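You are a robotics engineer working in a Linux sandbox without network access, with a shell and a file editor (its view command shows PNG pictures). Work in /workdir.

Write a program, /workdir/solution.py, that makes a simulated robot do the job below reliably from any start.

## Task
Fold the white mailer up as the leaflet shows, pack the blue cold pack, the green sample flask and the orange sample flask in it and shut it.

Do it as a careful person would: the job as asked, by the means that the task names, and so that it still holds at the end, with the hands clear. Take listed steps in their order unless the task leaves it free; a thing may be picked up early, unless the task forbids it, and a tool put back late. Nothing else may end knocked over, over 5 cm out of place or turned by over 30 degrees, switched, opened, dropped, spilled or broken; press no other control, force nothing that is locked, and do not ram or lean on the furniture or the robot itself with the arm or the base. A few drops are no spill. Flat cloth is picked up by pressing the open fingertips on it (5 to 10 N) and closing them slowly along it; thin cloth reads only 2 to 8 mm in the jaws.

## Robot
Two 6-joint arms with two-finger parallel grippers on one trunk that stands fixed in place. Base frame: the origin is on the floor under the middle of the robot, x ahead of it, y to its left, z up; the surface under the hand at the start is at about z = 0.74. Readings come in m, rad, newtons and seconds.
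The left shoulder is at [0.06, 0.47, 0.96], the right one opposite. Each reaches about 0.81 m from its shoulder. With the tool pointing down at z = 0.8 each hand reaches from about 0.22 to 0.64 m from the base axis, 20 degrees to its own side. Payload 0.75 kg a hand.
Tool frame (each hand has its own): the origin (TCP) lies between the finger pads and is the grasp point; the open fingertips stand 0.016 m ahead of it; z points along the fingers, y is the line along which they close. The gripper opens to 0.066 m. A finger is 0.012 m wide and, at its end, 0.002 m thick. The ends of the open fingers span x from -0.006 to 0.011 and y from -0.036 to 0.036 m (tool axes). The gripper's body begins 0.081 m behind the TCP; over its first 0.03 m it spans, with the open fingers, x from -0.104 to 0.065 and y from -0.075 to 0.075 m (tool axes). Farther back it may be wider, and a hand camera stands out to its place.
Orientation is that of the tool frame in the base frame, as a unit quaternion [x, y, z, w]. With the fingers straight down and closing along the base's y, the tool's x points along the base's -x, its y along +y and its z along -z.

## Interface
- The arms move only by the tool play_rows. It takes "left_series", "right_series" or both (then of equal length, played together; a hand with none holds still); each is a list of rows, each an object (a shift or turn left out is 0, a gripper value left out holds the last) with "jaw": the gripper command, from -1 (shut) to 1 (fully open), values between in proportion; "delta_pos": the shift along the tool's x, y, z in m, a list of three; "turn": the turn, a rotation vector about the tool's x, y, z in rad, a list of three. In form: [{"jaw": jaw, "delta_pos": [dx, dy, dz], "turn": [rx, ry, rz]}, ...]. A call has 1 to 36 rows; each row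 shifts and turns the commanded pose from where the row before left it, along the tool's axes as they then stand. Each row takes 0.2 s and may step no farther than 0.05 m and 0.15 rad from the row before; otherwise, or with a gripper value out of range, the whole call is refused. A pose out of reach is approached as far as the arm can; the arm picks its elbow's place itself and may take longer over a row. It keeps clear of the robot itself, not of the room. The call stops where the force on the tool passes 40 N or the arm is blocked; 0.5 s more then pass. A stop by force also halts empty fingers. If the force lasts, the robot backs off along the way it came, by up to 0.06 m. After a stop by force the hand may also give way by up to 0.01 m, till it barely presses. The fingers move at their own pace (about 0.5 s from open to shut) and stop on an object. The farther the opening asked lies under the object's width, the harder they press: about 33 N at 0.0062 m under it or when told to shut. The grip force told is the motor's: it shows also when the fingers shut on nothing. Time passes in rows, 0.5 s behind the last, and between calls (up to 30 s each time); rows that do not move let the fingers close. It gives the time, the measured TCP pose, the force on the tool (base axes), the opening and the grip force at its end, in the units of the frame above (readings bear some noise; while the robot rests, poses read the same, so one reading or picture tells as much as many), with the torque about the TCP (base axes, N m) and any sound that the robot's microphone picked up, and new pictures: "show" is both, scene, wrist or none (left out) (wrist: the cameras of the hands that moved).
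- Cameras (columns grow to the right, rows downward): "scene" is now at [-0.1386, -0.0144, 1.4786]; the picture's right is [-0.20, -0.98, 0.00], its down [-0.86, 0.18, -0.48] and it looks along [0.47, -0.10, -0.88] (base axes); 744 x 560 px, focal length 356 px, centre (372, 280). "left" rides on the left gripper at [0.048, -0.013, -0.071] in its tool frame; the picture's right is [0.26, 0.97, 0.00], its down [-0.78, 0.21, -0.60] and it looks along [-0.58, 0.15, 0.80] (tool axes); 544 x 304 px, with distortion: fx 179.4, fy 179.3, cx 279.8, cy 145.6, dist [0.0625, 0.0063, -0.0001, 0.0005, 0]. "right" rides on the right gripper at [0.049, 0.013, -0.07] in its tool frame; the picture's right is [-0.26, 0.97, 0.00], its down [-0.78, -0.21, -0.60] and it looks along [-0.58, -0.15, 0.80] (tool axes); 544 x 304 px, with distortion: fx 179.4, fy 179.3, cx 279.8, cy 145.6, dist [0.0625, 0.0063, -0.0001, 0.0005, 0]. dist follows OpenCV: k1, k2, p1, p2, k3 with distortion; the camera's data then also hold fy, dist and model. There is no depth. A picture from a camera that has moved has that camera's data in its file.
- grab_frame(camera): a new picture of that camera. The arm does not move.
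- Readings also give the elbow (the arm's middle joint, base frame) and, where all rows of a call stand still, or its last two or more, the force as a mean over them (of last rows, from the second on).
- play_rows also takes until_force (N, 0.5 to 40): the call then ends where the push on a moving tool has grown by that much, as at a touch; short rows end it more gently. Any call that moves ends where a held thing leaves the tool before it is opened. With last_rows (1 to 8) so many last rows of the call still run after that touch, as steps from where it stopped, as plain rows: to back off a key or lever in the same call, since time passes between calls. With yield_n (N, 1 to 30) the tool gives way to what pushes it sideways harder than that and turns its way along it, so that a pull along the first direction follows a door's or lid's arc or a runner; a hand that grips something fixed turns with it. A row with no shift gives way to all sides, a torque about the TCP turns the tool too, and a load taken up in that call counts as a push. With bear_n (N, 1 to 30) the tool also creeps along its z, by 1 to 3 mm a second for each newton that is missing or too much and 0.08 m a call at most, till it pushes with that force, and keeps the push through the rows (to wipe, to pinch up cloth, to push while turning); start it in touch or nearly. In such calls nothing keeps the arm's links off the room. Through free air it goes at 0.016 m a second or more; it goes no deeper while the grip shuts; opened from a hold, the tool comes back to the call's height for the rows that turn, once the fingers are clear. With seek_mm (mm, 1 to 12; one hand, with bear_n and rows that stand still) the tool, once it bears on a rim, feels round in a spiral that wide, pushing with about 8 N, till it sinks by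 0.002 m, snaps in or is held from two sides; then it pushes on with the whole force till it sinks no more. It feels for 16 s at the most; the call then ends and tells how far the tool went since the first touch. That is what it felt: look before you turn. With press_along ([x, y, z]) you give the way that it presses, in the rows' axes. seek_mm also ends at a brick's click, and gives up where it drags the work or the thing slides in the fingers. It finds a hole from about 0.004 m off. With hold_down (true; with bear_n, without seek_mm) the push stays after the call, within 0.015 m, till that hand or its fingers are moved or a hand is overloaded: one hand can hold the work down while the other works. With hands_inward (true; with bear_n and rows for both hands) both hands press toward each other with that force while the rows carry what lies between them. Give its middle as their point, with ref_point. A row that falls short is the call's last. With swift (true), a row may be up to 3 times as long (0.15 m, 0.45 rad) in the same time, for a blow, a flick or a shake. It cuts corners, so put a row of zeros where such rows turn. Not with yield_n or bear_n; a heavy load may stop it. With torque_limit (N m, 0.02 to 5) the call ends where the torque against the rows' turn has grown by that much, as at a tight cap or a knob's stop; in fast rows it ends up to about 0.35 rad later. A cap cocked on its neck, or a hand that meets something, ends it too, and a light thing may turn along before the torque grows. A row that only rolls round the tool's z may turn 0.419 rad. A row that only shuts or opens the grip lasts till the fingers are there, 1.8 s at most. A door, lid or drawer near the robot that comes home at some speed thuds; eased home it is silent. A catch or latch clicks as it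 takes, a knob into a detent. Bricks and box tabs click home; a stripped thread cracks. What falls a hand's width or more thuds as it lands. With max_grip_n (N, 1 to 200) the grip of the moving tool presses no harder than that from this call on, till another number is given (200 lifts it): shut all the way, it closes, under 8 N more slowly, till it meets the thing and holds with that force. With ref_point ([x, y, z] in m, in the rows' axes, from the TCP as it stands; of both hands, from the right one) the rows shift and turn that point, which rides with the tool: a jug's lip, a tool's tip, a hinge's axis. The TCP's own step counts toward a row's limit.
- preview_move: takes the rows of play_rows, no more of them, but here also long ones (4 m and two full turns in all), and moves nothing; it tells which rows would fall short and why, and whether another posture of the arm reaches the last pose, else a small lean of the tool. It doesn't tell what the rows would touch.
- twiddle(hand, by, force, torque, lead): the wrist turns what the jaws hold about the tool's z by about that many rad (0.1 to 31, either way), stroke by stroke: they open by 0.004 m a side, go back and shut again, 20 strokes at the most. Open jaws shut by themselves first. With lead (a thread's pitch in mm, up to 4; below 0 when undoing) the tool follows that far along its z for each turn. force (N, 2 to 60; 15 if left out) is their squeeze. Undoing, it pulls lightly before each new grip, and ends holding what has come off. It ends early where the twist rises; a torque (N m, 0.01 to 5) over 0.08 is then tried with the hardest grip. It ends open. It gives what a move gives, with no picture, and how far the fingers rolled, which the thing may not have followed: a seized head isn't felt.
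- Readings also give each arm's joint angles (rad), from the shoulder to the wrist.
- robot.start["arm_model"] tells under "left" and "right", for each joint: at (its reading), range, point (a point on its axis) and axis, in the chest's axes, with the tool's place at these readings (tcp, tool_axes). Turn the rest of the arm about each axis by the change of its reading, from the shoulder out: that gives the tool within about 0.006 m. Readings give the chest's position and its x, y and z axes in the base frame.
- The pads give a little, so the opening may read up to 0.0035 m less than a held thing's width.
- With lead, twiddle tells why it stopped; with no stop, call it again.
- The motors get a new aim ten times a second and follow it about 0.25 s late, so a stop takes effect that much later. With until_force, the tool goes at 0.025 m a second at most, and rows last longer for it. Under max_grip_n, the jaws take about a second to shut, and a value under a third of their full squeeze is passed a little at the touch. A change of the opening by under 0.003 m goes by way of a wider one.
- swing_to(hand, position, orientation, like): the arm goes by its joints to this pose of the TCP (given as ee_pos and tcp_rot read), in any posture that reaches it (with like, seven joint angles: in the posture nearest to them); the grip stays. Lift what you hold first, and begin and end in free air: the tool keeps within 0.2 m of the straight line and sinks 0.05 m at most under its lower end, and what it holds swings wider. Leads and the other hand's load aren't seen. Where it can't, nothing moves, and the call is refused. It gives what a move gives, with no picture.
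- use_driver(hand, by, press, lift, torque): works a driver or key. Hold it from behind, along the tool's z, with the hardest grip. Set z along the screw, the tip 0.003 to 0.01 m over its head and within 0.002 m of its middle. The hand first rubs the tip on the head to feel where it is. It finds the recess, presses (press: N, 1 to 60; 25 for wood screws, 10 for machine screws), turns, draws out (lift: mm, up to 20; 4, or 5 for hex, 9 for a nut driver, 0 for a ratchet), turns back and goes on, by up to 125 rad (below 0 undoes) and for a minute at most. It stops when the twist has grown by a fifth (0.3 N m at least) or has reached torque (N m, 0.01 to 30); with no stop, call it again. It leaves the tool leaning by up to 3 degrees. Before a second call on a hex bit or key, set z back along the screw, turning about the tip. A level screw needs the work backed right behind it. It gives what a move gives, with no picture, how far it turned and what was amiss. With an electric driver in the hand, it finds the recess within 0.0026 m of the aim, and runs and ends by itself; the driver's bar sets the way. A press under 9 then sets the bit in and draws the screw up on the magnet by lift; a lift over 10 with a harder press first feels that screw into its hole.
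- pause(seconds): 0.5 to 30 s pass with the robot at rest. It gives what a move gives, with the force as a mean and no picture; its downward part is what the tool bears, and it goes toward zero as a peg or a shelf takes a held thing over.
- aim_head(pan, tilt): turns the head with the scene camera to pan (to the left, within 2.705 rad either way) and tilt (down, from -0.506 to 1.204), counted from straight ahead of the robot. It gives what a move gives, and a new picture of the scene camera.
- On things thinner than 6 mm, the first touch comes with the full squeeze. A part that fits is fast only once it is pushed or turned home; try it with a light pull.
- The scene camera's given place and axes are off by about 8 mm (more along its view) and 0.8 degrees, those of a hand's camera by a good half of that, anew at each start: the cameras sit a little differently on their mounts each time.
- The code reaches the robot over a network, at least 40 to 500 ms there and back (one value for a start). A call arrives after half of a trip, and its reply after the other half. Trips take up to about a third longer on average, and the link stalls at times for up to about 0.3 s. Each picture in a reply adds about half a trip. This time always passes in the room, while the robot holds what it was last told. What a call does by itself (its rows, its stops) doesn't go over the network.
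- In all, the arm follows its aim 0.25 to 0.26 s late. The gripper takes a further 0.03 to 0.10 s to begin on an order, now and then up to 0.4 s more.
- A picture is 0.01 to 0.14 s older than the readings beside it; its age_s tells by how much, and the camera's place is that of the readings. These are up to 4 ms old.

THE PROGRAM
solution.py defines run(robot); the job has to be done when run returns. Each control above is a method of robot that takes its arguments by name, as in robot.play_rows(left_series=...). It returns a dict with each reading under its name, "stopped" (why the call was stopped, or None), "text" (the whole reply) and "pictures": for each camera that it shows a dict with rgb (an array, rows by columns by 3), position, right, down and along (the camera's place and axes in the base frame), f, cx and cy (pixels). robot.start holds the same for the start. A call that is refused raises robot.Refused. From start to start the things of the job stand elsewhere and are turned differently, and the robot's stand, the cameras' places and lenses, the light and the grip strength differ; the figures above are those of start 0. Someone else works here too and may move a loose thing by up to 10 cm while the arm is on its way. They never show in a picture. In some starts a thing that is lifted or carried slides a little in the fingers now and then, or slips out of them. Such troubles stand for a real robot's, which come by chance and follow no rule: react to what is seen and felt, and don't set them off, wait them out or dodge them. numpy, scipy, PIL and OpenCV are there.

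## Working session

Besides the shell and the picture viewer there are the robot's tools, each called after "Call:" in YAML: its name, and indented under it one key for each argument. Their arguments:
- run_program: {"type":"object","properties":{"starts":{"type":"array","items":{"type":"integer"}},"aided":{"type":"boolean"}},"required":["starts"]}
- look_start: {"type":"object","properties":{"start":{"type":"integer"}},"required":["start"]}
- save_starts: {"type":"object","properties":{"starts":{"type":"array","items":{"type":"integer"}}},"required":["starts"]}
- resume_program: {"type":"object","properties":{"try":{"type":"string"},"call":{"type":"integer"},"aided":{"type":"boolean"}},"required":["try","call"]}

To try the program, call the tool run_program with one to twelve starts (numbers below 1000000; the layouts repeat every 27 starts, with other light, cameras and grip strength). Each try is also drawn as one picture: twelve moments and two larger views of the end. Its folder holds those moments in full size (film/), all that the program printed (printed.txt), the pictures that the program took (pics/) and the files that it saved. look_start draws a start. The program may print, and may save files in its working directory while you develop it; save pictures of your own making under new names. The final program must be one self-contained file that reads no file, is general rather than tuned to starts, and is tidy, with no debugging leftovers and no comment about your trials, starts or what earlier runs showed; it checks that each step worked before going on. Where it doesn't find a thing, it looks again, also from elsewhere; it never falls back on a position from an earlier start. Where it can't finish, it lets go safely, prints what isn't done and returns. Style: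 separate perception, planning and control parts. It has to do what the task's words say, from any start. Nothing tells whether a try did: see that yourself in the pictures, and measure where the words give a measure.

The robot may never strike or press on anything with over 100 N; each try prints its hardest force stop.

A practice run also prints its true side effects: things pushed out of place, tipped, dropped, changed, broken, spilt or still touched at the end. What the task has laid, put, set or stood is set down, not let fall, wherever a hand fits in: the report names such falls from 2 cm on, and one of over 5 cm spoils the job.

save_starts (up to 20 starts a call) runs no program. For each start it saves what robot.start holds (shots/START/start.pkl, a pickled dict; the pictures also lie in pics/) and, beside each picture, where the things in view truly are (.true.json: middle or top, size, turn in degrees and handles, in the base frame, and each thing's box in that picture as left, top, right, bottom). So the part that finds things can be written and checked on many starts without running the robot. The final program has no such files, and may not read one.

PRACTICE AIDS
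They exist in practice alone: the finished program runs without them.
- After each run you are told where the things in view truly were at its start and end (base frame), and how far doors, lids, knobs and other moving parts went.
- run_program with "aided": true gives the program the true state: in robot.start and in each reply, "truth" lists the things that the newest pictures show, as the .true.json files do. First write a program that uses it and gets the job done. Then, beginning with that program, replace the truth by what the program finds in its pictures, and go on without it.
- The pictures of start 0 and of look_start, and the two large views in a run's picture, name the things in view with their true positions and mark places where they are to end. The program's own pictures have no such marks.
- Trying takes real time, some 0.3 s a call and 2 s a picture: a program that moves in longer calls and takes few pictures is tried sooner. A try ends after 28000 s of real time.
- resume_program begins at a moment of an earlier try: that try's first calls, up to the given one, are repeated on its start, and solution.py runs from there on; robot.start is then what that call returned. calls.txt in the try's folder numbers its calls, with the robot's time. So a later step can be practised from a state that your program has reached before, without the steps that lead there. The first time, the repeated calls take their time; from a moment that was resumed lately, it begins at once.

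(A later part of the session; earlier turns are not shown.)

```bash
cd /workdir && cat src/2a_percept.py src/2b_track.py
```

```text
# ----------------------------------------------------------------------------------------
# Perception
# ----------------------------------------------------------------------------------------

def told_pose(picture):
    axes = np.stack([picture["right"], picture["down"], picture["along"]], 1)
    return frame(picture["position"], Rotation.from_matrix(axes).as_matrix())


class View:
    """A picture together with the pose of the camera that took it."""

    def __init__(self, picture, pose):
        self.picture, self.pose = picture, pose
        self.rgb = picture["rgb"].astype(np.float32)
        self.pale = cv2.GaussianBlur(self.rgb.min(2), (0, 0), 0.7)

    def project(self, points, pose=None):
        picture = self.picture
        seen = carry(inverse(self.pose if pose is None else pose), points)
        depth = np.maximum(seen[..., 2], 1e-3)
        x, y = seen[..., 0] / depth, seen[..., 1] / depth
        k1, k2, p1, p2 = picture.get("dist", np.zeros(5))[:4]
        r2 = np.minimum(x * x + y * y, 9)
        gain = 1 + k1 * r2 + k2 * r2 * r2
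        column = x * gain + 2 * p1 * x * y + p2 * (r2 + 2 * x * x)
        row = y * gain + p1 * (r2 + 2 * y * y) + 2 * p2 * x * y
        return np.stack([picture["cx"] + picture["f"] * column - 0.5,
                         picture["cy"] + picture.get("fy", picture["f"]) * row - 0.5], -1)

    def from_above(self, xs, ys, height):
        """The picture laid on a level plane, with rows along xs and columns along ys."""
        grid = np.stack(np.meshgrid(xs, ys, [height], indexing="ij"), -1)[:, :, 0]
        pixels = self.project(grid).astype(np.float32)
        return cv2.remap(self.rgb, pixels[..., 0], pixels[..., 1], cv2.INTER_LINEAR)


def sample(image, pixels):
    return ndimage.map_coordinates(image, [pixels[..., 1], pixels[..., 0]], order=1, cval=np.nan)


def best_offsets(strength, offsets, reach):
    """Per row of edge strengths, the offset of the best edge near the middle and its strength."""
    best = np.clip(np.argmax(strength * np.exp(-0.5 * (offsets / reach) ** 2), 1), 1, len(offsets) - 2)
    before, at, after = (strength[np.arange(len(best)), best + i] for i in (-1, 0, 1))
    bend = before - 2 * at + after
    fine = np.clip(0.5 * (before - after) / np.where(bend < 0, bend, -np.inf), -1, 1)
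    return offsets[best] + fine * (offsets[1] - offsets[0]), at


def fit_edges(project, state, spread, measure, reaches):
    """Fit a state so that the points project(state) fall on edges, in searches that narrow.

    measure(state, reach) gives the edges' pixels, their normals and which of them were found.
    Returns the state, what the edges tell about it (an inverse covariance) and how many fit.
    """
    prior, start = np.diag(1 / np.square(spread)), state
    for reach in reaches:
        edges, normals, found = measure(state, reach)
        scale = max(0.5, reach / 5)
        for _ in range(3):
            pixels = project(state)
            miss = ((edges - pixels) * normals).sum(1)
            slopes = np.stack([((project(state + step) - pixels) * normals).sum(1) / step.sum()
                               for step in np.diag(spread) * 1e-3], 1)
            weight = found / (scale ** 2 + miss ** 2) / 4
            knowledge = slopes.T @ (weight[:, None] * slopes)
            state = state + np.linalg.solve(knowledge + prior, slopes.T @ (weight * miss) - prior @ (state - start))
    return state, knowledge, int((found & (abs(miss) < 1)).sum())


def image_normals(view, points, tangents, outward, pose=None):
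    """The pixels of points on edges, and the edges' normals in the picture on the outward side."""
    pixels = view.project(points, pose)
    along = unit(view.project(points + MM * tangents, pose) - pixels + 1e-9)
    normals = np.stack([along[:, 1], -along[:, 0]], 1)
    side = ((view.project(points + MM * outward, pose) - pixels) * normals).sum(1)
    return pixels, normals * np.where(side < 0, -1, 1)[:, None]


# The edges of a finger in the tool's frame, with y counted from its pad, and the points to try on each.
FINGER_OUTLINE = [((0.0174, 0.0205, -0.025), (0.0088, 0.0024, 0.017), 14),
                  ((0.0088, 0.0001, 0.017), (-0.0009, 0.0001, 0.0169), 6),
                  ((-0.0009, 0.0001, 0.0169), (-0.0194, 0.0052, -0.035), 14)]
OPENING = 0.066


def find_mount(picture, told):
    """A hand camera's true pose in the tool's frame, from where it sees the open fingers."""
    points, tangents, signs = [], [], []
    for side in (1, -1):
        for start, end, count in FINGER_OUTLINE:
            start, end = (np.add(corner, OPENING / 2 * Y) * [1, side, 1] for corner in (start, end))
            shares = np.linspace(0.08, 0.94, count) if count > 6 else np.linspace(0.2, 0.8, count)
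            points += [start + share * (end - start) for share in shares]
            tangents += [unit(end - start)] * count
            signs += [side] * count
    points, tangents, signs = np.array(points), np.array(tangents), np.array(signs)
    view = View(picture, told)

    def outline(step):
        pixels = view.project(points, nudged(told, step))
        along = unit(view.project(points + MM * tangents, nudged(told, step)) - pixels)
        return pixels, np.stack([-along[:, 1], along[:, 0]], 1) * signs[:, None]

    def measure(step, reach):
        pixels, normals = outline(step)
        offsets = np.arange(-reach - 1, reach + 1.1, 0.5)
        line = sample(sharp, pixels[:, None] + offsets[:, None] * normals[:, None])
        offset, strength = best_offsets(np.nan_to_num(line[:, 4:] - line[:, :-4]), offsets[2:-2], np.inf)
        return pixels + offset[:, None] * normals, normals, strength > 15

    sharp = cv2.GaussianBlur(view.rgb[..., 1], (0, 0), 0.7)
    soft = np.log(cv2.GaussianBlur(view.rgb[..., 1], (0, 0), 1.5) + 15)
    steps = np.arange(-0.016, 0.0161, 0.0016)
    shifts = np.stack(np.meshgrid(steps, steps, steps), -1).reshape(-1, 3)
    pixels, normals = view.project(points - shifts[:, None]), outline(np.zeros(6))[1]
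    contrast = np.nan_to_num(sample(soft, pixels + 3 * normals) - sample(soft, pixels - 3 * normals))
    score = np.minimum(contrast, 0.5).mean(1) - np.square(shifts / 0.087).sum(1)
    step = np.r_[shifts[np.argmax(score)], 0, 0, 0]
    step = fit_edges(lambda step: view.project(points, nudged(told, step)), step,
                     [0.01] * 3 + [0.01] * 3, measure, (6, 4, 3, 2))[0]
    return nudged(told, step)


def spot_blank(view):
    """The flat blank's rough place (x, y, yaw) and how well it matches, from a view of the table."""
    cell = 4 * MM
    xs, ys = np.arange(-0.2, 0.9, cell), np.arange(-0.8, 0.6, cell)
    top = view.from_above(xs, ys, TABLE + CARD)
    pale, bright = top.min(2), top.max(2)
    work = np.ix_((xs > 0.22) & (xs < 0.64), abs(ys + 0.15) < 0.4)
    white = np.percentile(pale[work], 90)
    card = (pale > 0.68 * white) & (pale > 0.75 * bright)
    evidence = np.where(card, 1, np.where(bright > 0.4 * white, -1, 0)).astype(np.float32)
    half, best = 88, (-np.inf, None)
    for yaw in range(-60, 61, 3):
        corners = flat_polygon() @ turn(Z, yaw)[:2, :2].T / cell + half
        inside = cv2.fillPoly(np.zeros((2 * half + 1,) * 2, np.float32), [np.int32(corners[:, ::-1].round())], 1)
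        pattern = 2 * inside - cv2.dilate(inside, np.ones((13, 13)))
        score = cv2.matchTemplate(evidence, pattern, cv2.TM_CCORR) / abs(pattern).sum()
        row, column = np.unravel_index(score.argmax(), score.shape)
        if score[row, column] > best[0]:
            best = score[row, column], np.array([xs[row + half], ys[column + half], yaw])
    return best[1], best[0]


def sight_on_blank(view, place, reaches):
    """The camera's pose as the flat blank's outline shows it: pose, inverse covariance, edge count."""
    points, outward = flat_edges()
    points, outward = carry(on_table(place), points), outward @ turn(Z, place[2]).T
    white, bright = np.percentile(view.pale, 97), view.rgb.max(2)

    def measure(step, reach):
        pixels, normals = image_normals(view, points, np.cross(outward, Z), outward, nudged(view.pose, step))
        offsets = np.arange(-reach - 3, reach + 3.1, 0.5)
        lines = pixels[:, None] + offsets[:, None] * normals[:, None]
        pale = sample(view.pale, lines)
        card_on_table = (pale[:, :-12] > 0.55 * white) & (sample(bright, lines)[:, 12:] > 0.36 * white)
        drop = np.nan_to_num((pale[:, 4:-8] - pale[:, 8:-4]) * card_on_table)
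        offset, strength = best_offsets(drop, offsets[6:-6], reach)
        return pixels + offset[:, None] * normals, normals, strength > 0.1 * white

    step, knowledge, count = fit_edges(lambda step: view.project(points, nudged(view.pose, step)), np.zeros(6),
                                       [0.008] * 3 + [0.05] * 3, measure, reaches)
    return nudged(view.pose, step), knowledge, count


class Survey:
    """Finds both arms' errors, the scene camera's pose and the blank's place from sights on the blank."""

    def __init__(self, chains, mounts, scene_pose, place):
        self.chains, self.mounts, self.told_scene, self.first_place = chains, mounts, scene_pose, place
        self.place, self.scene_pose, self.sights = place, scene_pose, []
        arm = Chain.ERROR_SPREAD
        self.spread = np.r_[0.05, 0.05, 10, [0.008] * 3, [0.014] * 3, arm, arm]
        self.state = np.zeros(len(self.spread))

    def add(self, camera, q, pose, knowledge):
        """Take in a camera's pose that was sighted with the blank at its present estimate."""
        play = np.zeros(6) if camera == "scene" else np.square([0.9 * MM] * 3 + [0.004] * 3)
        covariance = np.linalg.inv(knowledge + np.eye(6)) + np.diag(play)
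        weights = np.linalg.cholesky(np.linalg.inv(covariance)).T
        self.sights.append((camera, q, inverse(on_table(self.place)) @ pose, weights))
        self.state = optimize.least_squares(self.misses, self.state, loss="soft_l1", f_scale=2).x
        self.place, self.scene_pose, errors = self._unpack(self.state)
        for hand in HANDS:
            self.chains[hand].error = errors[hand]

    def _unpack(self, state):
        values = state * self.spread
        errors = dict(zip(HANDS, np.split(values[9:], 2)))
        return self.first_place + values[:3], nudged(self.told_scene, values[3:9]), errors

    def misses(self, state):
        place, scene_pose, errors = self._unpack(state)
        misses = [state]
        for camera, q, relative, weights in self.sights:
            pose = scene_pose
            if camera != "scene":
                pose = self.chains[camera].true_pose(q, errors[camera]) @ self.mounts[camera]
            misses.append(weights @ gap(on_table(place) @ relative, pose))
        return np.concatenate(misses)


# The robot's own plate, which hides the near edge of the table.
PLATE = np.array([[x, y, 0.83] for x in (0.0, 0.172) for y in (-0.6, 0.6)])


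def cover(view, bodies):
    """The mask of the pixels that convex bodies cover."""
    mask = np.zeros(view.pale.shape, np.uint8)
    pixels = np.int32(np.clip(view.project(np.vstack(bodies)), -4000, 4000) * 8)
    for corners in np.split(pixels, np.cumsum([len(body) for body in bodies])[:-1]):
        cv2.fillConvexPoly(mask, cv2.convexHull(corners), 1, cv2.LINE_8, 3)
    return mask


def silhouette(view, mailer):
    return cover(view, [mailer.corners(panel) for panel in PANELS])


def total(image, mask):
    return cv2.mean(image, mask)[0] * cv2.countNonZero(mask)


def grown(mask, pixels):
    """A mask grown by some pixels, or shrunk if they are negative."""
    disc = cv2.getStructuringElement(cv2.MORPH_ELLIPSE, (2 * abs(pixels) + 1,) * 2)
    return (cv2.dilate if pixels > 0 else cv2.erode)(np.uint8(mask), disc) > 0


def climb(score, state, spread, free=slice(None)):
    """Try steps of each free value in turn, ever finer, and keep what scores best."""
    best = score(state)
    for steps in ((0.5, 1, 1.5, 2, 2.5), (0.25, 0.5, 1), (0.12, 0.25, 0.5), (0.06, 0.12)):
        for axis in np.diag(spread)[free]:
            trials = [state + sign * step * axis for step in steps for sign in (1, -1)]
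            scores = [score(trial) for trial in trials]
            if max(scores) > best:
                best, state = max(scores), trials[np.argmax(scores)]
    return state


class Palette:
    """How one camera shows card and table, learnt from a view of the flat blank."""

    def __init__(self, view, blank):
        inside = silhouette(view, blank)
        card = grown(inside, -3) & (view.pale > 0.6 * np.percentile(view.pale[inside > 0], 90))
        self.white = np.median(view.rgb[card], 0)
        tints = self.tints(view)
        around = grown(inside, 16) & ~grown(inside, 6) & (np.linalg.norm(tints, axis=-1) > 0.1) & ~self.dark(view)
        self.table, self.table_level = np.median(tints[around], 0), np.percentile(view.rgb[around][:, 1], 70)

    def tints(self, view):
        """Red and blue against green, counted from the card's; shading leaves them alone."""
        soft = np.log(cv2.GaussianBlur(view.rgb, (0, 0), 0.9) / np.float32(self.white) + 0.02)
        return soft[..., ::2] - soft[..., 1:2]

    def dark(self, view):
        return (view.rgb / np.float32(self.white)).max(2) < 0.33

    def card(self, view):
        """Per pixel 1 for card, -1 for the room and 0 for what is dark or gaudy."""
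        off = np.linalg.norm(self.tints(view), axis=-1) / np.linalg.norm(self.table)
        return np.where(self.dark(view) | grown(off > 1.9, 2), 0, np.clip((0.62 - off) / 0.2, -1, 1))

    def bare(self, view):
        """The mask of the pixels that show the table."""
        dim = cv2.GaussianBlur(view.rgb[..., 1], (0, 0), 0.7) < 1.3 * self.table_level
        return dim & (np.linalg.norm(self.tints(view) - self.table, axis=-1) < 0.5 * np.linalg.norm(self.table))

    def coloured(self, view, hue):
        tints = self.tints(view)
        along = tints @ np.float32(unit(hue))
        return (along > 0.33) & (along > 0.92 * np.linalg.norm(tints, axis=-1)) & ~self.dark(view)


def spot_item(view, palette, item, base=0.0):
    """The place of an item that lies at a height above the table, or None if it is not in plain view."""
    coloured, bare, dark = palette.coloured(view, item.hue), palette.bare(view), palette.dark(view)
    evidence = np.select([coloured, bare, dark], [1, -1, 0], 0.4).astype(np.float32)
    count, _, boxes, middles = cv2.connectedComponentsWithStats(np.uint8(grown(grown(coloured, 5), -5)))
    xs, ys = np.arange(0.15, 0.72, 4 * MM), np.arange(-0.6, 0.28, 4 * MM)
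    grid = np.stack(np.meshgrid(xs, ys, [TABLE + base + item.height]), -1).reshape(-1, 3)
    pixels, found = view.project(grid), [(0.0, None)]

    def mask(place):
        return cover(view, item.bodies(place, base))

    def score(place):
        return total(evidence, mask(place))

    for blob in range(1, count):
        gaps = np.linalg.norm(pixels - middles[blob], axis=1)
        middle = grid[np.argmin(gaps), :2]
        if gaps.min() > 8 or not 0.1 < boxes[blob, cv2.CC_STAT_AREA] / max(mask([*middle, 0]).sum(), 1) < 1.8:
            continue
        place = max((climb(score, np.r_[middle, yaw], [0.01, 0.01, 10]) for yaw in range(0, 360, 60)), key=score)
        place = climb(score, place, [0.003, 0.003, 4])
        inside = mask(place) > 0
        spill = coloured[grown(inside, 8) & ~grown(inside, 3)].sum() / max(inside.sum(), 1)
        corners = view.project(np.vstack(item.bodies(place, base)))
        framed = (corners > -4).all() and (corners < np.add(inside.shape[::-1], 4)).all()
        plain = framed and bare[inside].mean() < 0.42 and dark[inside].mean() < 0.25
        if plain and coloured[inside].mean() > item.least_colour and spill < 0.18:
            found.append((evidence[inside].mean(), place))
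    return max(found, key=lambda entry: entry[0])[1]


def shows_in_box(view, palette, item, box):
    """Whether a view into the open box shows an item's colour on the inside."""
    inside = [box.point(u, v, w) for u in (-56, 56) for v in (-84, 84) for w in (3, 45)]
    whole = cover(view, item.bodies(box.place)).sum()
    return palette.coloured(view, item.hue)[cover(view, [np.array(inside)]) > 0].sum() > 0.3 * item.least_colour * whole


class Clutter:
    """What else is around: all that a view shows besides the bare table, the blank and the items.

    It has to be reckoned with anywhere along its rays, up to the height of a hand's fingers.
    """

    HEIGHT = 0.105

    def __init__(self, view, palette, blank):
        known = [PLATE, *map(blank.corners, PANELS)]
        for item in ITEMS:
            place = spot_item(view, palette, item)
            known += [] if place is None else item.bodies(place)
        taken = grown(grown(~(palette.bare(view) | grown(cover(view, known), 4)), -3), 3)
        self.view, self.gaps = view, ndimage.distance_transform_edt(~taken) - ndimage.distance_transform_edt(taken)

    def distance(self, points):
        """How far points are from it at least; negative if they may be inside it."""
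        low, view = points[points[:, 2] < TABLE + self.HEIGHT], self.view
        gaps = np.nan_to_num(sample(self.gaps, view.project(low)))
        return (gaps * carry(inverse(view.pose), low)[:, 2] / view.picture["f"]).min(initial=np.inf)


class Tracker:
    """Follows the mailer's place and folds in the scene camera's pictures."""

    def __init__(self, view, arms, palette, blank):
        """Note from a view of the flat blank what else in the room looks like card."""
        self.palette, self.pale = palette, False
        self.pale = grown(grown(self.evidence(view, arms) > 0.5, -1) & ~grown(silhouette(view, blank), 6), 5)

    def evidence(self, view, arms):
        hidden = grown(cover(view, [PLATE, *arms]), 2)
        return np.where(hidden | self.pale, 0, self.palette.card(view)).astype(np.float32)

    def search(self, view, arms, guesses):
        """The few places on the table, with one of the guesses at each, that cover the card best."""
        evidence = self.evidence(view, arms)
        places = itertools.product(np.arange(0.16, 0.46, 0.035), np.arange(-0.38, 0.03, 0.035), range(-60, 61, 15))
        mailers = [guess.at(place) for place, guess in itertools.product(places, guesses)]
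        return sorted(mailers, key=lambda mailer: -total(evidence, silhouette(view, mailer)))[:3]

    def locate(self, view, arms, guess, doubts):
        """The mailer as the view shows it, and the share of the card that this leaves unexplained.

        doubts tells how far the guess may be off: in mm under "place", else in degrees by crease.
        """
        evidence, creases = self.evidence(view, arms), list(guess.folds)
        doubts = {"place": 6, "floor": 0.01, **doubts}
        slack = doubts["place"]
        spread = np.array([slack * MM, slack * MM, slack / 2.5] + [doubts.get(crease, 1.2) for crease in creases])
        first = np.r_[guess.place, [guess.folds[crease] for crease in creases]]

        def build(state):
            return Mailer(state[:3], zip(creases, state[3:]))

        def score(state):
            return total(evidence, silhouette(view, build(state))) - 8 * np.square((state - first) / spread).sum()

        state = climb(score, first, spread, spread > np.r_[3 * MM, 3 * MM, 1, [4] * len(creases)])
        for reach in (4, 2.5, 2):
            state = self._fit_rims(view, evidence, build, state, first, spread, reach)
        mailer = build(state)
        return mailer, self.misfit(evidence, silhouette(view, mailer))

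    @staticmethod
    def misfit(evidence, inside):
        missing = (evidence[grown(inside, -2)] < -0.5).sum()
        extra = (grown(evidence > 0.5, -1) & grown(inside, 25) & ~grown(inside, 2)).sum()
        return (missing + extra) / max((evidence[inside > 0] > 0.5).sum(), 1)

    def _fit_rims(self, view, evidence, build, state, first, spread, reach):
        """Move the state so that the panels' visible rims fall on the picture's edges."""
        mailer, eye = build(state), view.pose[:3, 3]
        facing = {panel: np.sign(carry(inverse(mailer.pose(panel)), eye)[2]) for panel in PANELS}

        def rims(mailer, lift=1.0):
            return np.vstack([carry(mailer.pose(panel), RIMS[panel][0] + lift * facing[panel] * CARD / 2 * Z)
                              for panel in PANELS])

        outward = np.vstack([RIMS[panel][1] @ mailer.pose(panel)[:3, :3].T for panel in PANELS])
        upward = np.vstack([np.tile(mailer.pose(panel)[:3, 2], (len(RIMS[panel][0]), 1)) for panel in PANELS])
        points, tangents = rims(mailer), np.cross(outward, upward)
        pixels, normals = image_normals(view, points, tangents, outward)
        away = unit(np.cross(tangents, points - eye))
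        away *= np.sign((away * outward).sum(1))[:, None]
        facing_us = abs((unit(points - eye) * upward).sum(1)) > 0.12
        visible = (mailer.first_hits(eye, points - 5 * MM * away) > 0.96) & (mailer.first_hits(eye, points) > 0.992)
        behind = np.minimum(*(mailer.first_hits(eye, points + step * MM * away) for step in (5, 11)))

        offsets = np.arange(-reach - 3, reach + 3.1, 0.5)
        lines = pixels[:, None] + offsets[:, None] * normals[:, None]
        pale, kind = sample(view.pale, lines), np.nan_to_num(sample(evidence, lines))
        drop = np.nan_to_num(pale[:, 4:-8] - pale[:, 8:-4])
        on_card, beyond = kind[:, :-12] > 0.3, kind[:, 12:]
        alone = np.isinf(behind)
        strength = np.where(alone[:, None], drop * (beyond < -0.3), abs(drop) * (beyond > 0.3)) * on_card
        offset, strength = best_offsets(strength, offsets[6:-6], reach)
        plain = visible & facing_us & (strength > 0.06 * self.palette.white.min())
        trust = np.where(alone, 1, 0.4 * (behind > 1.012)) * plain
        edges, lift = pixels + offset[:, None] * normals, np.where(alone, 1, 0)[:, None]

        def misses(state):
            mailer = build(state)
            return ((edges - view.project(lift * rims(mailer) + (1 - lift) * rims(mailer, 0))) * normals).sum(1)

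        slopes = np.stack([misses(state) - misses(state + step) for step in np.diag(spread) * 0.01], 1) * 100
        for _ in range(4):
            miss = misses(state)
            weight = trust / (max(0.5, reach / 4) ** 2 + miss ** 2) / 4
            pull = slopes.T @ (weight * miss) - (state - first) / spread
            state = state + spread * np.linalg.solve(slopes.T @ (weight[:, None] * slopes) + np.eye(len(state)), pull)
        return state
```

Call:
run_program:
  starts: [3000,3001,3002,3003,3004,3005,3006,3007,3008,3009,3010,3011]

```text
start 3000: the program ran to its end; ended at 739 s after 437 calls; force stops 0; side effects: none; picture: runs/127_start3000/film.png
truly, at the start (base frame, m): white mailer middle [0.251, -0.166, 0.741], turned -104.0 degrees; blue cold pack middle [0.414, 0.066, 0.748], turned -27.0 degrees; white mailer inside top [0.255, -0.167, 0.743], turned -104.0 degrees; green sample flask middle [0.525, 0.015, 0.749], turned -95.0 degrees; orange sample flask middle [0.567, -0.419, 0.749], turned -91.0 degrees; white mailer right lid wing middle [0.41, -0.32, 0.741], turned to 0.0 degrees (shut 90.0, open 0.0); white mailer left inner wall middle [0.303, 0.039, 0.741], turned to 0.0 degrees (shut 90.0, open 0.0); white mailer left wall top middle [0.293, 0.0, 0.741], turned to 0.0 degrees (shut 90.0, open 0.0); white mailer right back ear middle [0.315, -0.303, 0.741], turned to 0.0 degrees (shut 90.0, open 0.0); white mailer left outer wall middle [0.283, -0.039, 0.741], turned to 0.0 degrees (shut 90.0, open 0.0); white mailer lid middle [0.437, -0.213, 0.741], turned to -0.0 degrees (shut 90.0, open 0.0); white mailer left back ear middle [0.372, -0.077, 0.741], turned to 0.0 degrees (shut 90.0, open 0.0);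 white mailer tuck flap middle [0.525, -0.235, 0.741], turned to -0.0 degrees (shut 90.0, open 0.0); white mailer back wall middle [0.345, -0.19, 0.741], turned to -0.0 degrees (shut 90.0, open 0.0); white mailer left lid wing middle [0.463, -0.106, 0.741], turned to 0.0 degrees (shut 90.0, open 0.0); white mailer right outer wall middle [0.219, -0.293, 0.741], turned to 0.0 degrees (shut 90.0, open 0.0)
truly, at the end (base frame, m): white mailer middle [0.358, -0.085, 0.741], turned -90.0 degrees; green sample flask middle [0.363, -0.054, 0.752], turned 0.0 degrees; yellow cream spout middle [0.291, 0.262, 0.76], turned -55.0 degrees; white mailer left wall top middle [0.358, 0.005, 0.816], turned to 92.2 degrees (shut 90.0, open 0.0); white mailer left outer wall middle [0.358, 0.009, 0.779], turned to 89.6 degrees (shut 90.0, open 0.0); white mailer left inner wall middle [0.358, 0.001, 0.779], turned to 87.3 degrees (shut 90.0, open 0.0); milk tank middle [0.515, 0.245, 0.782], turned -90.0 degrees; white mailer left back ear middle [0.392, 0.005, 0.778], turned to 89.5 degrees (shut 90.0, open 0.0); white mailer right wall top middle [0.357, -0.175, 0.816], turned to 91.0 degrees (shut 90.0, open 0.0); orange float middle [0.325, 0.415, 0.75], turned -90.0 degrees; brass bowl nut middle [0.215, 0.4, 0.746], turned -180.0 degrees; white mailer lid middle [0.361, -0.085, 0.814], turned to 94.0 degrees (shut 90.0, open 0.0); white mailer right outer wall middle [0.357, -0.179, 0.779], turned to 89.6 degrees (shut 90.0, open 0.0); white mailer right inner wall middle [0.357, -0.171, 0.779], turned to 88.5 degrees (shut 90.0, open 0.0); white mailer right lid wing middle [0.362, -0.165, 0.786], turned to 94.3 degrees (shut 90.0, open 0.0); white mailer tuck flap middle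 [0.303, -0.085, 0.778], turned to 85.3 degrees (shut 90.0, open 0.0)
truly, parts that move: white mailer right lid wing turns from 90 (shut) to 0 (open) degrees: 0 at the start, -8.5 to 172 on the way, 94.3 at the end; white mailer left inner wall turns from 90 (shut) to 0 (open) degrees: 0 at the start, 0 to 109.1 on the way, 87.3 at the end; white mailer left wall top turns from 90 (shut) to 0 (open) degrees: 0 at the start, -0.4 to 98.1 on the way, 92.2 at the end; white mailer right back ear turns from 90 (shut) to 0 (open) degrees: 0 at the start, -70.2 to 152.9 on the way, 89.5 at the end; white mailer left outer wall turns from 90 (shut) to 0 (open) degrees: 0 at the start, -1.5 to 90.3 on the way, 89.6 at the end; white mailer lid turns from 90 (shut) to 0 (open) degrees: -0 at the start, -22.4 to 94 on the way, 94 at the end; white mailer left back ear turns from 90 (shut) to 0 (open) degrees: 0 at the start, -70.2 to 137.4 on the way, 89.5 at the end; white mailer tuck flap turns from 90 (shut) to 0 (open) degrees: -0 at the start, -0 to 112.6 on the way, 85.3 at the end
The mailer is folded, packed and shut.

start 3001: the program ran to its end; ended at 695 s after 457 calls; force stops 0; side effects: none; picture: runs/127_start3001/film.png
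truly, at the start (base frame, m): white mailer middle [0.281, -0.23, 0.741], turned -76.0 degrees; blue cold pack middle [0.406, 0.1, 0.748], turned -18.0 degrees; white mailer inside top [0.285, -0.229, 0.743], turned -76.0 degrees; green sample flask middle [0.523, 0.026, 0.749], turned -53.0 degrees; orange sample flask middle [0.432, -0.425, 0.749], turned -99.0 degrees; white mailer right wall top middle [0.322, -0.397, 0.741], turned to 0.0 degrees (shut 90.0, open 0.0); white mailer right outer wall middle [0.313, -0.357, 0.741], turned to -0.0 degrees (shut 90.0, open 0.0); white mailer right inner wall middle [0.332, -0.436, 0.741], turned to 0.0 degrees (shut 90.0, open 0.0); white mailer right back ear middle [0.402, -0.32, 0.741], turned to 0.0 degrees (shut 90.0, open 0.0); white mailer right front ear middle [0.217, -0.365, 0.741], turned to -0.0 degrees (shut 90.0, open 0.0); white mailer left back ear middle [0.346, -0.094, 0.741], turned to 0.0 degrees (shut 90.0, open 0.0); white mailer left lid wing middle [0.441, -0.077, 0.741], turned to 0.0 degrees (shut 90.0, open 0.0); white mailer left inner wall middle [0.231, -0.024, 0.741], turned to 0.0 degrees (shut 90.0, open 0.0); white mailer left wall top middle [0.24, -0.063, 0.741], turned to 0.0 degrees (shut 90.0, open 0.0); white mailer back wall middle [0.375, -0.207, 0.741], turned to -0.0 degrees (shut 90.0, open 0.0); white mailer right lid wing middle [0.493, -0.291, 0.741], turned to 0.0 degrees (shut 90.0, open 0.0)
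truly, at the end (base frame, m): white mailer middle [0.353, -0.085, 0.741], turned -90.0 degrees; green sample flask middle [0.346, -0.055, 0.752], turned 2.0 degrees; yellow cream spout middle [0.291, 0.262, 0.76], turned -55.0 degrees; white mailer left wall top middle [0.353, 0.005, 0.816], turned to 92.1 degrees (shut 90.0, open 0.0); white mailer left outer wall middle [0.353, 0.008, 0.779], turned to 89.6 degrees (shut 90.0, open 0.0); white mailer left inner wall middle [0.353, 0.001, 0.779], turned to 87.4 degrees (shut 90.0, open 0.0); milk tank middle [0.515, 0.245, 0.782], turned -90.0 degrees; white mailer left back ear middle [0.386, 0.005, 0.778], turned to 89.5 degrees (shut 90.0, open 0.0); orange float middle [0.325, 0.415, 0.75], turned -90.0 degrees; white mailer right wall top middle [0.353, -0.176, 0.816], turned to 91.0 degrees (shut 90.0, open 0.0); brass bowl nut middle [0.215, 0.4, 0.746], turned -180.0 degrees; white mailer lid middle [0.356, -0.085, 0.814], turned to 93.6 degrees (shut 90.0, open 0.0); white mailer right outer wall middle [0.353, -0.179, 0.779], turned to 89.6 degrees (shut 90.0, open 0.0); white mailer right inner wall middle [0.353, -0.172, 0.779], turned to 88.4 degrees (shut 90.0, open 0.0); white mailer right lid wing middle [0.358, -0.166, 0.786], turned to 93.0 degrees (shut 90.0, open 0.0); blue float chamber middle [0.47, 0.415, 0.758], turned -90.0 degrees
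truly, parts that move: white mailer right wall top turns from 90 (shut) to 0 (open) degrees: 0 at the start, -0.1 to 95.8 on the way, 91 at the end; white mailer right outer wall turns from 90 (shut) to 0 (open) degrees: -0 at the start, -0.3 to 90.3 on the way, 89.6 at the end; white mailer right inner wall turns from 90 (shut) to 0 (open) degrees: 0 at the start, -0.1 to 110.3 on the way, 88.4 at the end; white mailer right back ear turns from 90 (shut) to 0 (open) degrees: 0 at the start, -70.4 to 155.9 on the way, 89.5 at the end; white mailer right front ear turns from 90 (shut) to 0 (open) degrees: -0 at the start, -0 to 155.7 on the way, 89.5 at the end; white mailer left back ear turns from 90 (shut) to 0 (open) degrees: 0 at the start, -70.4 to 136.8 on the way, 89.5 at the end; white mailer left lid wing turns from 90 (shut) to 0 (open) degrees: 0 at the start, -8.9 to 172 on the way, 93.4 at the end; white mailer left inner wall turns from 90 (shut) to 0 (open) degrees: 0 at the start, 0 to 110.4 on the way, 87.4 at the end
The mailer is folded, packed and shut.

start 3002: the program ran to its end; ended at 759 s after 445 calls; force stops 0; side effects: none; picture: runs/127_start3002/film.png
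truly, at the start (base frame, m): white mailer middle [0.253, -0.186, 0.741], turned -77.0 degrees; blue cold pack middle [0.399, 0.07, 0.748], turned -16.0 degrees; white mailer inside top [0.257, -0.185, 0.743], turned -77.0 degrees; green sample flask middle [0.589, 0.01, 0.749], turned -73.0 degrees; orange sample flask middle [0.438, -0.397, 0.749], turned -132.0 degrees; white mailer left back ear middle [0.321, -0.052, 0.741], turned to 0.0 degrees (shut 90.0, open 0.0); white mailer left lid wing middle [0.416, -0.037, 0.741], turned to 0.0 degrees (shut 90.0, open 0.0); white mailer left wall top middle [0.216, -0.018, 0.741], turned to 0.0 degrees (shut 90.0, open 0.0); white mailer left outer wall middle [0.225, -0.058, 0.741], turned to -0.0 degrees (shut 90.0, open 0.0); white mailer left inner wall middle [0.207, 0.021, 0.741], turned to 0.0 degrees (shut 90.0, open 0.0); white mailer right inner wall middle [0.299, -0.393, 0.741], turned to 0.0 degrees (shut 90.0, open 0.0); white mailer back wall middle [0.348, -0.165, 0.741], turned to -0.0 degrees (shut 90.0, open 0.0); white mailer right wall top middle [0.29, -0.354, 0.741], turned to 0.0 degrees (shut 90.0, open 0.0); white mailer lid middle [0.44, -0.145, 0.741], turned to -0.0 degrees (shut 90.0, open 0.0); white mailer right outer wall middle [0.282, -0.314, 0.741], turned to -0.0 degrees (shut 90.0, open 0.0); white mailer right back ear middle [0.371, -0.279, 0.741], turned to 0.0 degrees (shut 90.0, open 0.0)
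truly, at the end (base frame, m): white mailer middle [0.36, -0.084, 0.741], turned -92.0 degrees; green sample flask middle [0.364, -0.053, 0.752], turned -2.0 degrees; orange sample flask middle [0.363, -0.109, 0.769], turned -1.0 degrees; yellow cream spout middle [0.291, 0.262, 0.76], turned -55.0 degrees; white mailer left wall top middle [0.363, 0.006, 0.816], turned to 92.5 degrees (shut 90.0, open 0.0); white mailer left outer wall middle [0.363, 0.01, 0.779], turned to 89.6 degrees (shut 90.0, open 0.0); milk tank middle [0.515, 0.245, 0.782], turned -90.0 degrees; white mailer left inner wall middle [0.363, 0.003, 0.779], turned to 87.0 degrees (shut 90.0, open 0.0); orange float middle [0.325, 0.415, 0.75], turned -90.0 degrees; white mailer right wall top middle [0.357, -0.174, 0.816], turned to 91.1 degrees (shut 90.0, open 0.0); brass bowl nut middle [0.215, 0.4, 0.746], turned -180.0 degrees; white mailer right outer wall middle [0.357, -0.177, 0.779], turned to 89.6 degrees (shut 90.0, open 0.0); white mailer lid middle [0.361, -0.084, 0.814], turned to 91.7 degrees (shut 90.0, open 0.0); white mailer right inner wall middle [0.357, -0.17, 0.779], turned to 88.3 degrees (shut 90.0, open 0.0); white mailer right lid wing middle [0.36, -0.164, 0.786], turned to 94.4 degrees (shut 90.0, open 0.0); blue float chamber middle [0.47, 0.415, 0.758], turned -90.0 degrees
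truly, parts that move: white mailer left back ear turns from 90 (shut) to 0 (open) degrees: 0 at the start, -72.9 to 140.4 on the way, 89.5 at the end; white mailer left lid wing turns from 90 (shut) to 0 (open) degrees: 0 at the start, -11.8 to 172 on the way, 94.5 at the end; white mailer left wall top turns from 90 (shut) to 0 (open) degrees: 0 at the start, -0.9 to 98 on the way, 92.5 at the end; white mailer left outer wall turns from 90 (shut) to 0 (open) degrees: -0 at the start, -0.9 to 90.4 on the way, 89.6 at the end; white mailer left inner wall turns from 90 (shut) to 0 (open) degrees: 0 at the start, 0 to 110.6 on the way, 87 at the end; white mailer right inner wall turns from 90 (shut) to 0 (open) degrees: 0 at the start, -0.3 to 109.3 on the way, 88.3 at the end; white mailer back wall turns from 90 (shut) to 0 (open) degrees: -0 at the start, -1 to 161.2 on the way, 90.6 at the end; white mailer right wall top turns from 90 (shut) to 0 (open) degrees: 0 at the start, -0.3 to 95.7 on the way, 91.1 at the end
The mailer is folded, packed and shut.

start 3003: the program ran to its end; ended at 692 s after 432 calls; force stops 0; side effects: none; picture: runs/127_start3003/film.png
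truly, at the start (base frame, m): white mailer middle [0.263, -0.204, 0.741], turned -91.0 degrees; blue cold pack middle [0.353, 0.103, 0.748], turned -2.0 degrees; white mailer inside top [0.267, -0.204, 0.743], turned -91.0 degrees; green sample flask middle [0.52, 0.022, 0.749], turned -88.0 degrees; orange sample flask middle [0.414, -0.417, 0.749], turned -76.0 degrees; white mailer left inner wall middle [0.268, 0.008, 0.741], turned to 0.0 degrees (shut 90.0, open 0.0); white mailer left wall top middle [0.267, -0.032, 0.741], turned to 0.0 degrees (shut 90.0, open 0.0); white mailer left outer wall middle [0.266, -0.073, 0.741], turned to -0.0 degrees (shut 90.0, open 0.0); white mailer left back ear middle [0.36, -0.089, 0.741], turned to 0.0 degrees (shut 90.0, open 0.0); white mailer right back ear middle [0.355, -0.322, 0.741], turned to 0.0 degrees (shut 90.0, open 0.0); white mailer right lid wing middle [0.451, -0.318, 0.741], turned to 0.0 degrees (shut 90.0, open 0.0); white mailer left lid wing middle [0.456, -0.098, 0.741], turned to 0.0 degrees (shut 90.0, open 0.0); white mailer right wall top middle [0.259, -0.376, 0.741], turned to 0.0 degrees (shut 90.0, open 0.0); white mailer right outer wall middle [0.26, -0.335, 0.741], turned to -0.0 degrees (shut 90.0, open 0.0); white mailer right inner wall middle [0.258, -0.416, 0.741], turned to 0.0 degrees (shut 90.0, open 0.0); white mailer back wall middle [0.359, -0.206, 0.741], turned to -0.0 degrees (shut 90.0, open 0.0)
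truly, at the end (base frame, m): white mailer middle [0.361, -0.085, 0.741], turned -93.0 degrees; white mailer inside top [0.365, -0.086, 0.743], turned -93.0 degrees; green sample flask middle [0.364, -0.056, 0.752], turned -2.0 degrees; yellow cream spout middle [0.291, 0.262, 0.76], turned -55.0 degrees; white mailer left wall top middle [0.366, 0.005, 0.816], turned to 91.6 degrees (shut 90.0, open 0.0); white mailer left outer wall middle [0.366, 0.008, 0.779], turned to 89.6 degrees (shut 90.0, open 0.0); milk tank middle [0.515, 0.245, 0.782], turned -90.0 degrees; white mailer left inner wall middle [0.366, 0.001, 0.779], turned to 87.8 degrees (shut 90.0, open 0.0); white mailer right wall top middle [0.357, -0.175, 0.817], turned to 89.8 degrees (shut 90.0, open 0.0); orange float middle [0.325, 0.415, 0.75], turned -90.0 degrees; brass bowl nut middle [0.215, 0.4, 0.746], turned 180.0 degrees; white mailer right outer wall middle [0.356, -0.179, 0.779], turned to 89.6 degrees (shut 90.0, open 0.0); white mailer right inner wall middle [0.357, -0.172, 0.78], turned to 89.7 degrees (shut 90.0, open 0.0); white mailer right lid wing middle [0.359, -0.166, 0.786], turned to 93.8 degrees (shut 90.0, open 0.0); white mailer lid middle [0.362, -0.085, 0.814], turned to 91.3 degrees (shut 90.0, open 0.0); blue float chamber middle [0.47, 0.415, 0.758], turned -90.0 degrees
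truly, parts that move: white mailer left inner wall turns from 90 (shut) to 0 (open) degrees: 0 at the start, 0 to 110.1 on the way, 87.8 at the end; white mailer left wall top turns from 90 (shut) to 0 (open) degrees: 0 at the start, -1.2 to 98.4 on the way, 91.6 at the end; white mailer left outer wall turns from 90 (shut) to 0 (open) degrees: -0 at the start, -0.6 to 90.3 on the way, 89.6 at the end; white mailer left back ear turns from 90 (shut) to 0 (open) degrees: 0 at the start, -70.9 to 140.8 on the way, 89.5 at the end; white mailer right back ear turns from 90 (shut) to 0 (open) degrees: 0 at the start, -70.9 to 162.8 on the way, 89.5 at the end; white mailer right lid wing turns from 90 (shut) to 0 (open) degrees: 0 at the start, 0 to 172 on the way, 93.8 at the end; white mailer left lid wing turns from 90 (shut) to 0 (open) degrees: 0 at the start, -10.2 to 172 on the way, 93.8 at the end; white mailer right wall top turns from 90 (shut) to 0 (open) degrees: 0 at the start, -0.2 to 96.1 on the way, 89.8 at the end
The mailer is folded, packed and shut.

start 3004: the program ran to its end; ended at 725 s after 486 calls; force stops 0; side effects: none; picture: runs/127_start3004/film.png
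truly, at the start (base frame, m): white mailer middle [0.264, -0.211, 0.741], turned -109.0 degrees; blue cold pack middle [0.34, 0.108, 0.748], turned 8.0 degrees; white mailer inside top [0.268, -0.212, 0.743], turned -109.0 degrees; green sample flask middle [0.528, -0.074, 0.749], turned -98.0 degrees; orange sample flask middle [0.514, -0.454, 0.749], turned -75.0 degrees; white mailer left wall top middle [0.319, -0.048, 0.741], turned to 0.0 degrees (shut 90.0, open 0.0); white mailer left inner wall middle [0.332, -0.01, 0.741], turned to 0.0 degrees (shut 90.0, open 0.0); white mailer left outer wall middle [0.306, -0.087, 0.741], turned to -0.0 degrees (shut 90.0, open 0.0); white mailer left front ear middle [0.211, -0.07, 0.741], turned to -0.0 degrees (shut 90.0, open 0.0); white mailer left back ear middle [0.392, -0.131, 0.741], turned to 0.0 degrees (shut 90.0, open 0.0); white mailer front wall middle [0.173, -0.18, 0.741], turned to -0.0 degrees (shut 90.0, open 0.0); white mailer back wall middle [0.356, -0.242, 0.741], turned to -0.0 degrees (shut 90.0, open 0.0); white mailer left lid wing middle [0.481, -0.168, 0.741], turned to 0.0 degrees (shut 90.0, open 0.0); white mailer right lid wing middle [0.41, -0.376, 0.741], turned to 0.0 degrees (shut 90.0, open 0.0); white mailer right back ear middle [0.317, -0.352, 0.741], turned to 0.0 degrees (shut 90.0, open 0.0); white mailer lid middle [0.446, -0.272, 0.741], turned to -0.0 degrees (shut 90.0, open 0.0)
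truly, at the end (base frame, m): white mailer middle [0.352, -0.086, 0.741], turned -92.0 degrees; white mailer inside top [0.356, -0.087, 0.743], turned -92.0 degrees; green sample flask middle [0.354, -0.055, 0.752], turned -3.0 degrees; yellow cream spout middle [0.291, 0.262, 0.76], turned -55.0 degrees; white mailer left wall top middle [0.355, 0.004, 0.816], turned to 92.7 degrees (shut 90.0, open 0.0); white mailer left outer wall middle [0.355, 0.007, 0.779], turned to 89.6 degrees (shut 90.0, open 0.0); milk tank middle [0.515, 0.245, 0.782], turned -90.0 degrees; white mailer left inner wall middle [0.355, 0.0, 0.779], turned to 86.7 degrees (shut 90.0, open 0.0); white mailer left back ear middle [0.388, 0.002, 0.778], turned to 89.5 degrees (shut 90.0, open 0.0); orange float middle [0.325, 0.415, 0.75], turned -90.0 degrees; white mailer right wall top middle [0.349, -0.177, 0.817], turned to 89.9 degrees (shut 90.0, open 0.0); brass bowl nut middle [0.215, 0.4, 0.746], turned 180.0 degrees; white mailer lid middle [0.354, -0.086, 0.814], turned to 92.6 degrees (shut 90.0, open 0.0); white mailer right outer wall middle [0.348, -0.18, 0.779], turned to 89.6 degrees (shut 90.0, open 0.0); white mailer right inner wall middle [0.349, -0.173, 0.78], turned to 89.6 degrees (shut 90.0, open 0.0); white mailer right lid wing middle [0.352, -0.167, 0.786], turned to 93.1 degrees (shut 90.0, open 0.0)
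truly, parts that move: white mailer left wall top turns from 90 (shut) to 0 (open) degrees: 0 at the start, -1 to 98.7 on the way, 92.7 at the end; white mailer left inner wall turns from 90 (shut) to 0 (open) degrees: 0 at the start, 0 to 109.5 on the way, 86.7 at the end; white mailer left outer wall turns from 90 (shut) to 0 (open) degrees: -0 at the start, -0.3 to 90.3 on the way, 89.6 at the end; white mailer left front ear turns from 90 (shut) to 0 (open) degrees: -0 at the start, -0 to 161.8 on the way, 89.5 at the end; white mailer left back ear turns from 90 (shut) to 0 (open) degrees: 0 at the start, -71.6 to 137.8 on the way, 89.5 at the end; white mailer front wall turns from 90 (shut) to 0 (open) degrees: -0 at the start, -0 to 91.6 on the way, 84.7 at the end; white mailer back wall turns from 90 (shut) to 0 (open) degrees: -0 at the start, -1 to 160.9 on the way, 89.7 at the end; white mailer left lid wing turns from 90 (shut) to 0 (open) degrees: 0 at the start, -8.3 to 172 on the way, 93.3 at the end
The mailer is folded, packed and shut.

start 3005: the program ran to its end; ended at 759 s after 437 calls; force stops 0; side effects: none; picture: runs/127_start3005/film.png
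truly, at the start (base frame, m): white mailer middle [0.316, -0.193, 0.741], turned -90.0 degrees; blue cold pack middle [0.401, 0.081, 0.748], turned -8.0 degrees; white mailer inside top [0.32, -0.193, 0.743], turned -90.0 degrees; green sample flask middle [0.533, 0.053, 0.749], turned -84.0 degrees; orange sample flask middle [0.6, -0.402, 0.749], turned -77.0 degrees; white mailer right wall top middle [0.318, -0.365, 0.741], turned to 0.0 degrees (shut 90.0, open 0.0); white mailer right back ear middle [0.412, -0.309, 0.741], turned to 0.0 degrees (shut 90.0, open 0.0); white mailer right outer wall middle [0.317, -0.324, 0.741], turned to -0.0 degrees (shut 90.0, open 0.0); white mailer right inner wall middle [0.318, -0.405, 0.741], turned to 0.0 degrees (shut 90.0, open 0.0); white mailer right lid wing middle [0.508, -0.302, 0.741], turned to 0.0 degrees (shut 90.0, open 0.0); white mailer right front ear middle [0.222, -0.31, 0.741], turned to -0.0 degrees (shut 90.0, open 0.0); white mailer left inner wall middle [0.315, 0.019, 0.741], turned to 0.0 degrees (shut 90.0, open 0.0); white mailer left wall top middle [0.315, -0.021, 0.741], turned to 0.0 degrees (shut 90.0, open 0.0); white mailer back wall middle [0.413, -0.192, 0.741], turned to -0.0 degrees (shut 90.0, open 0.0); white mailer left outer wall middle [0.316, -0.062, 0.741], turned to -0.0 degrees (shut 90.0, open 0.0); white mailer left front ear middle [0.221, -0.077, 0.741], turned to -0.0 degrees (shut 90.0, open 0.0)
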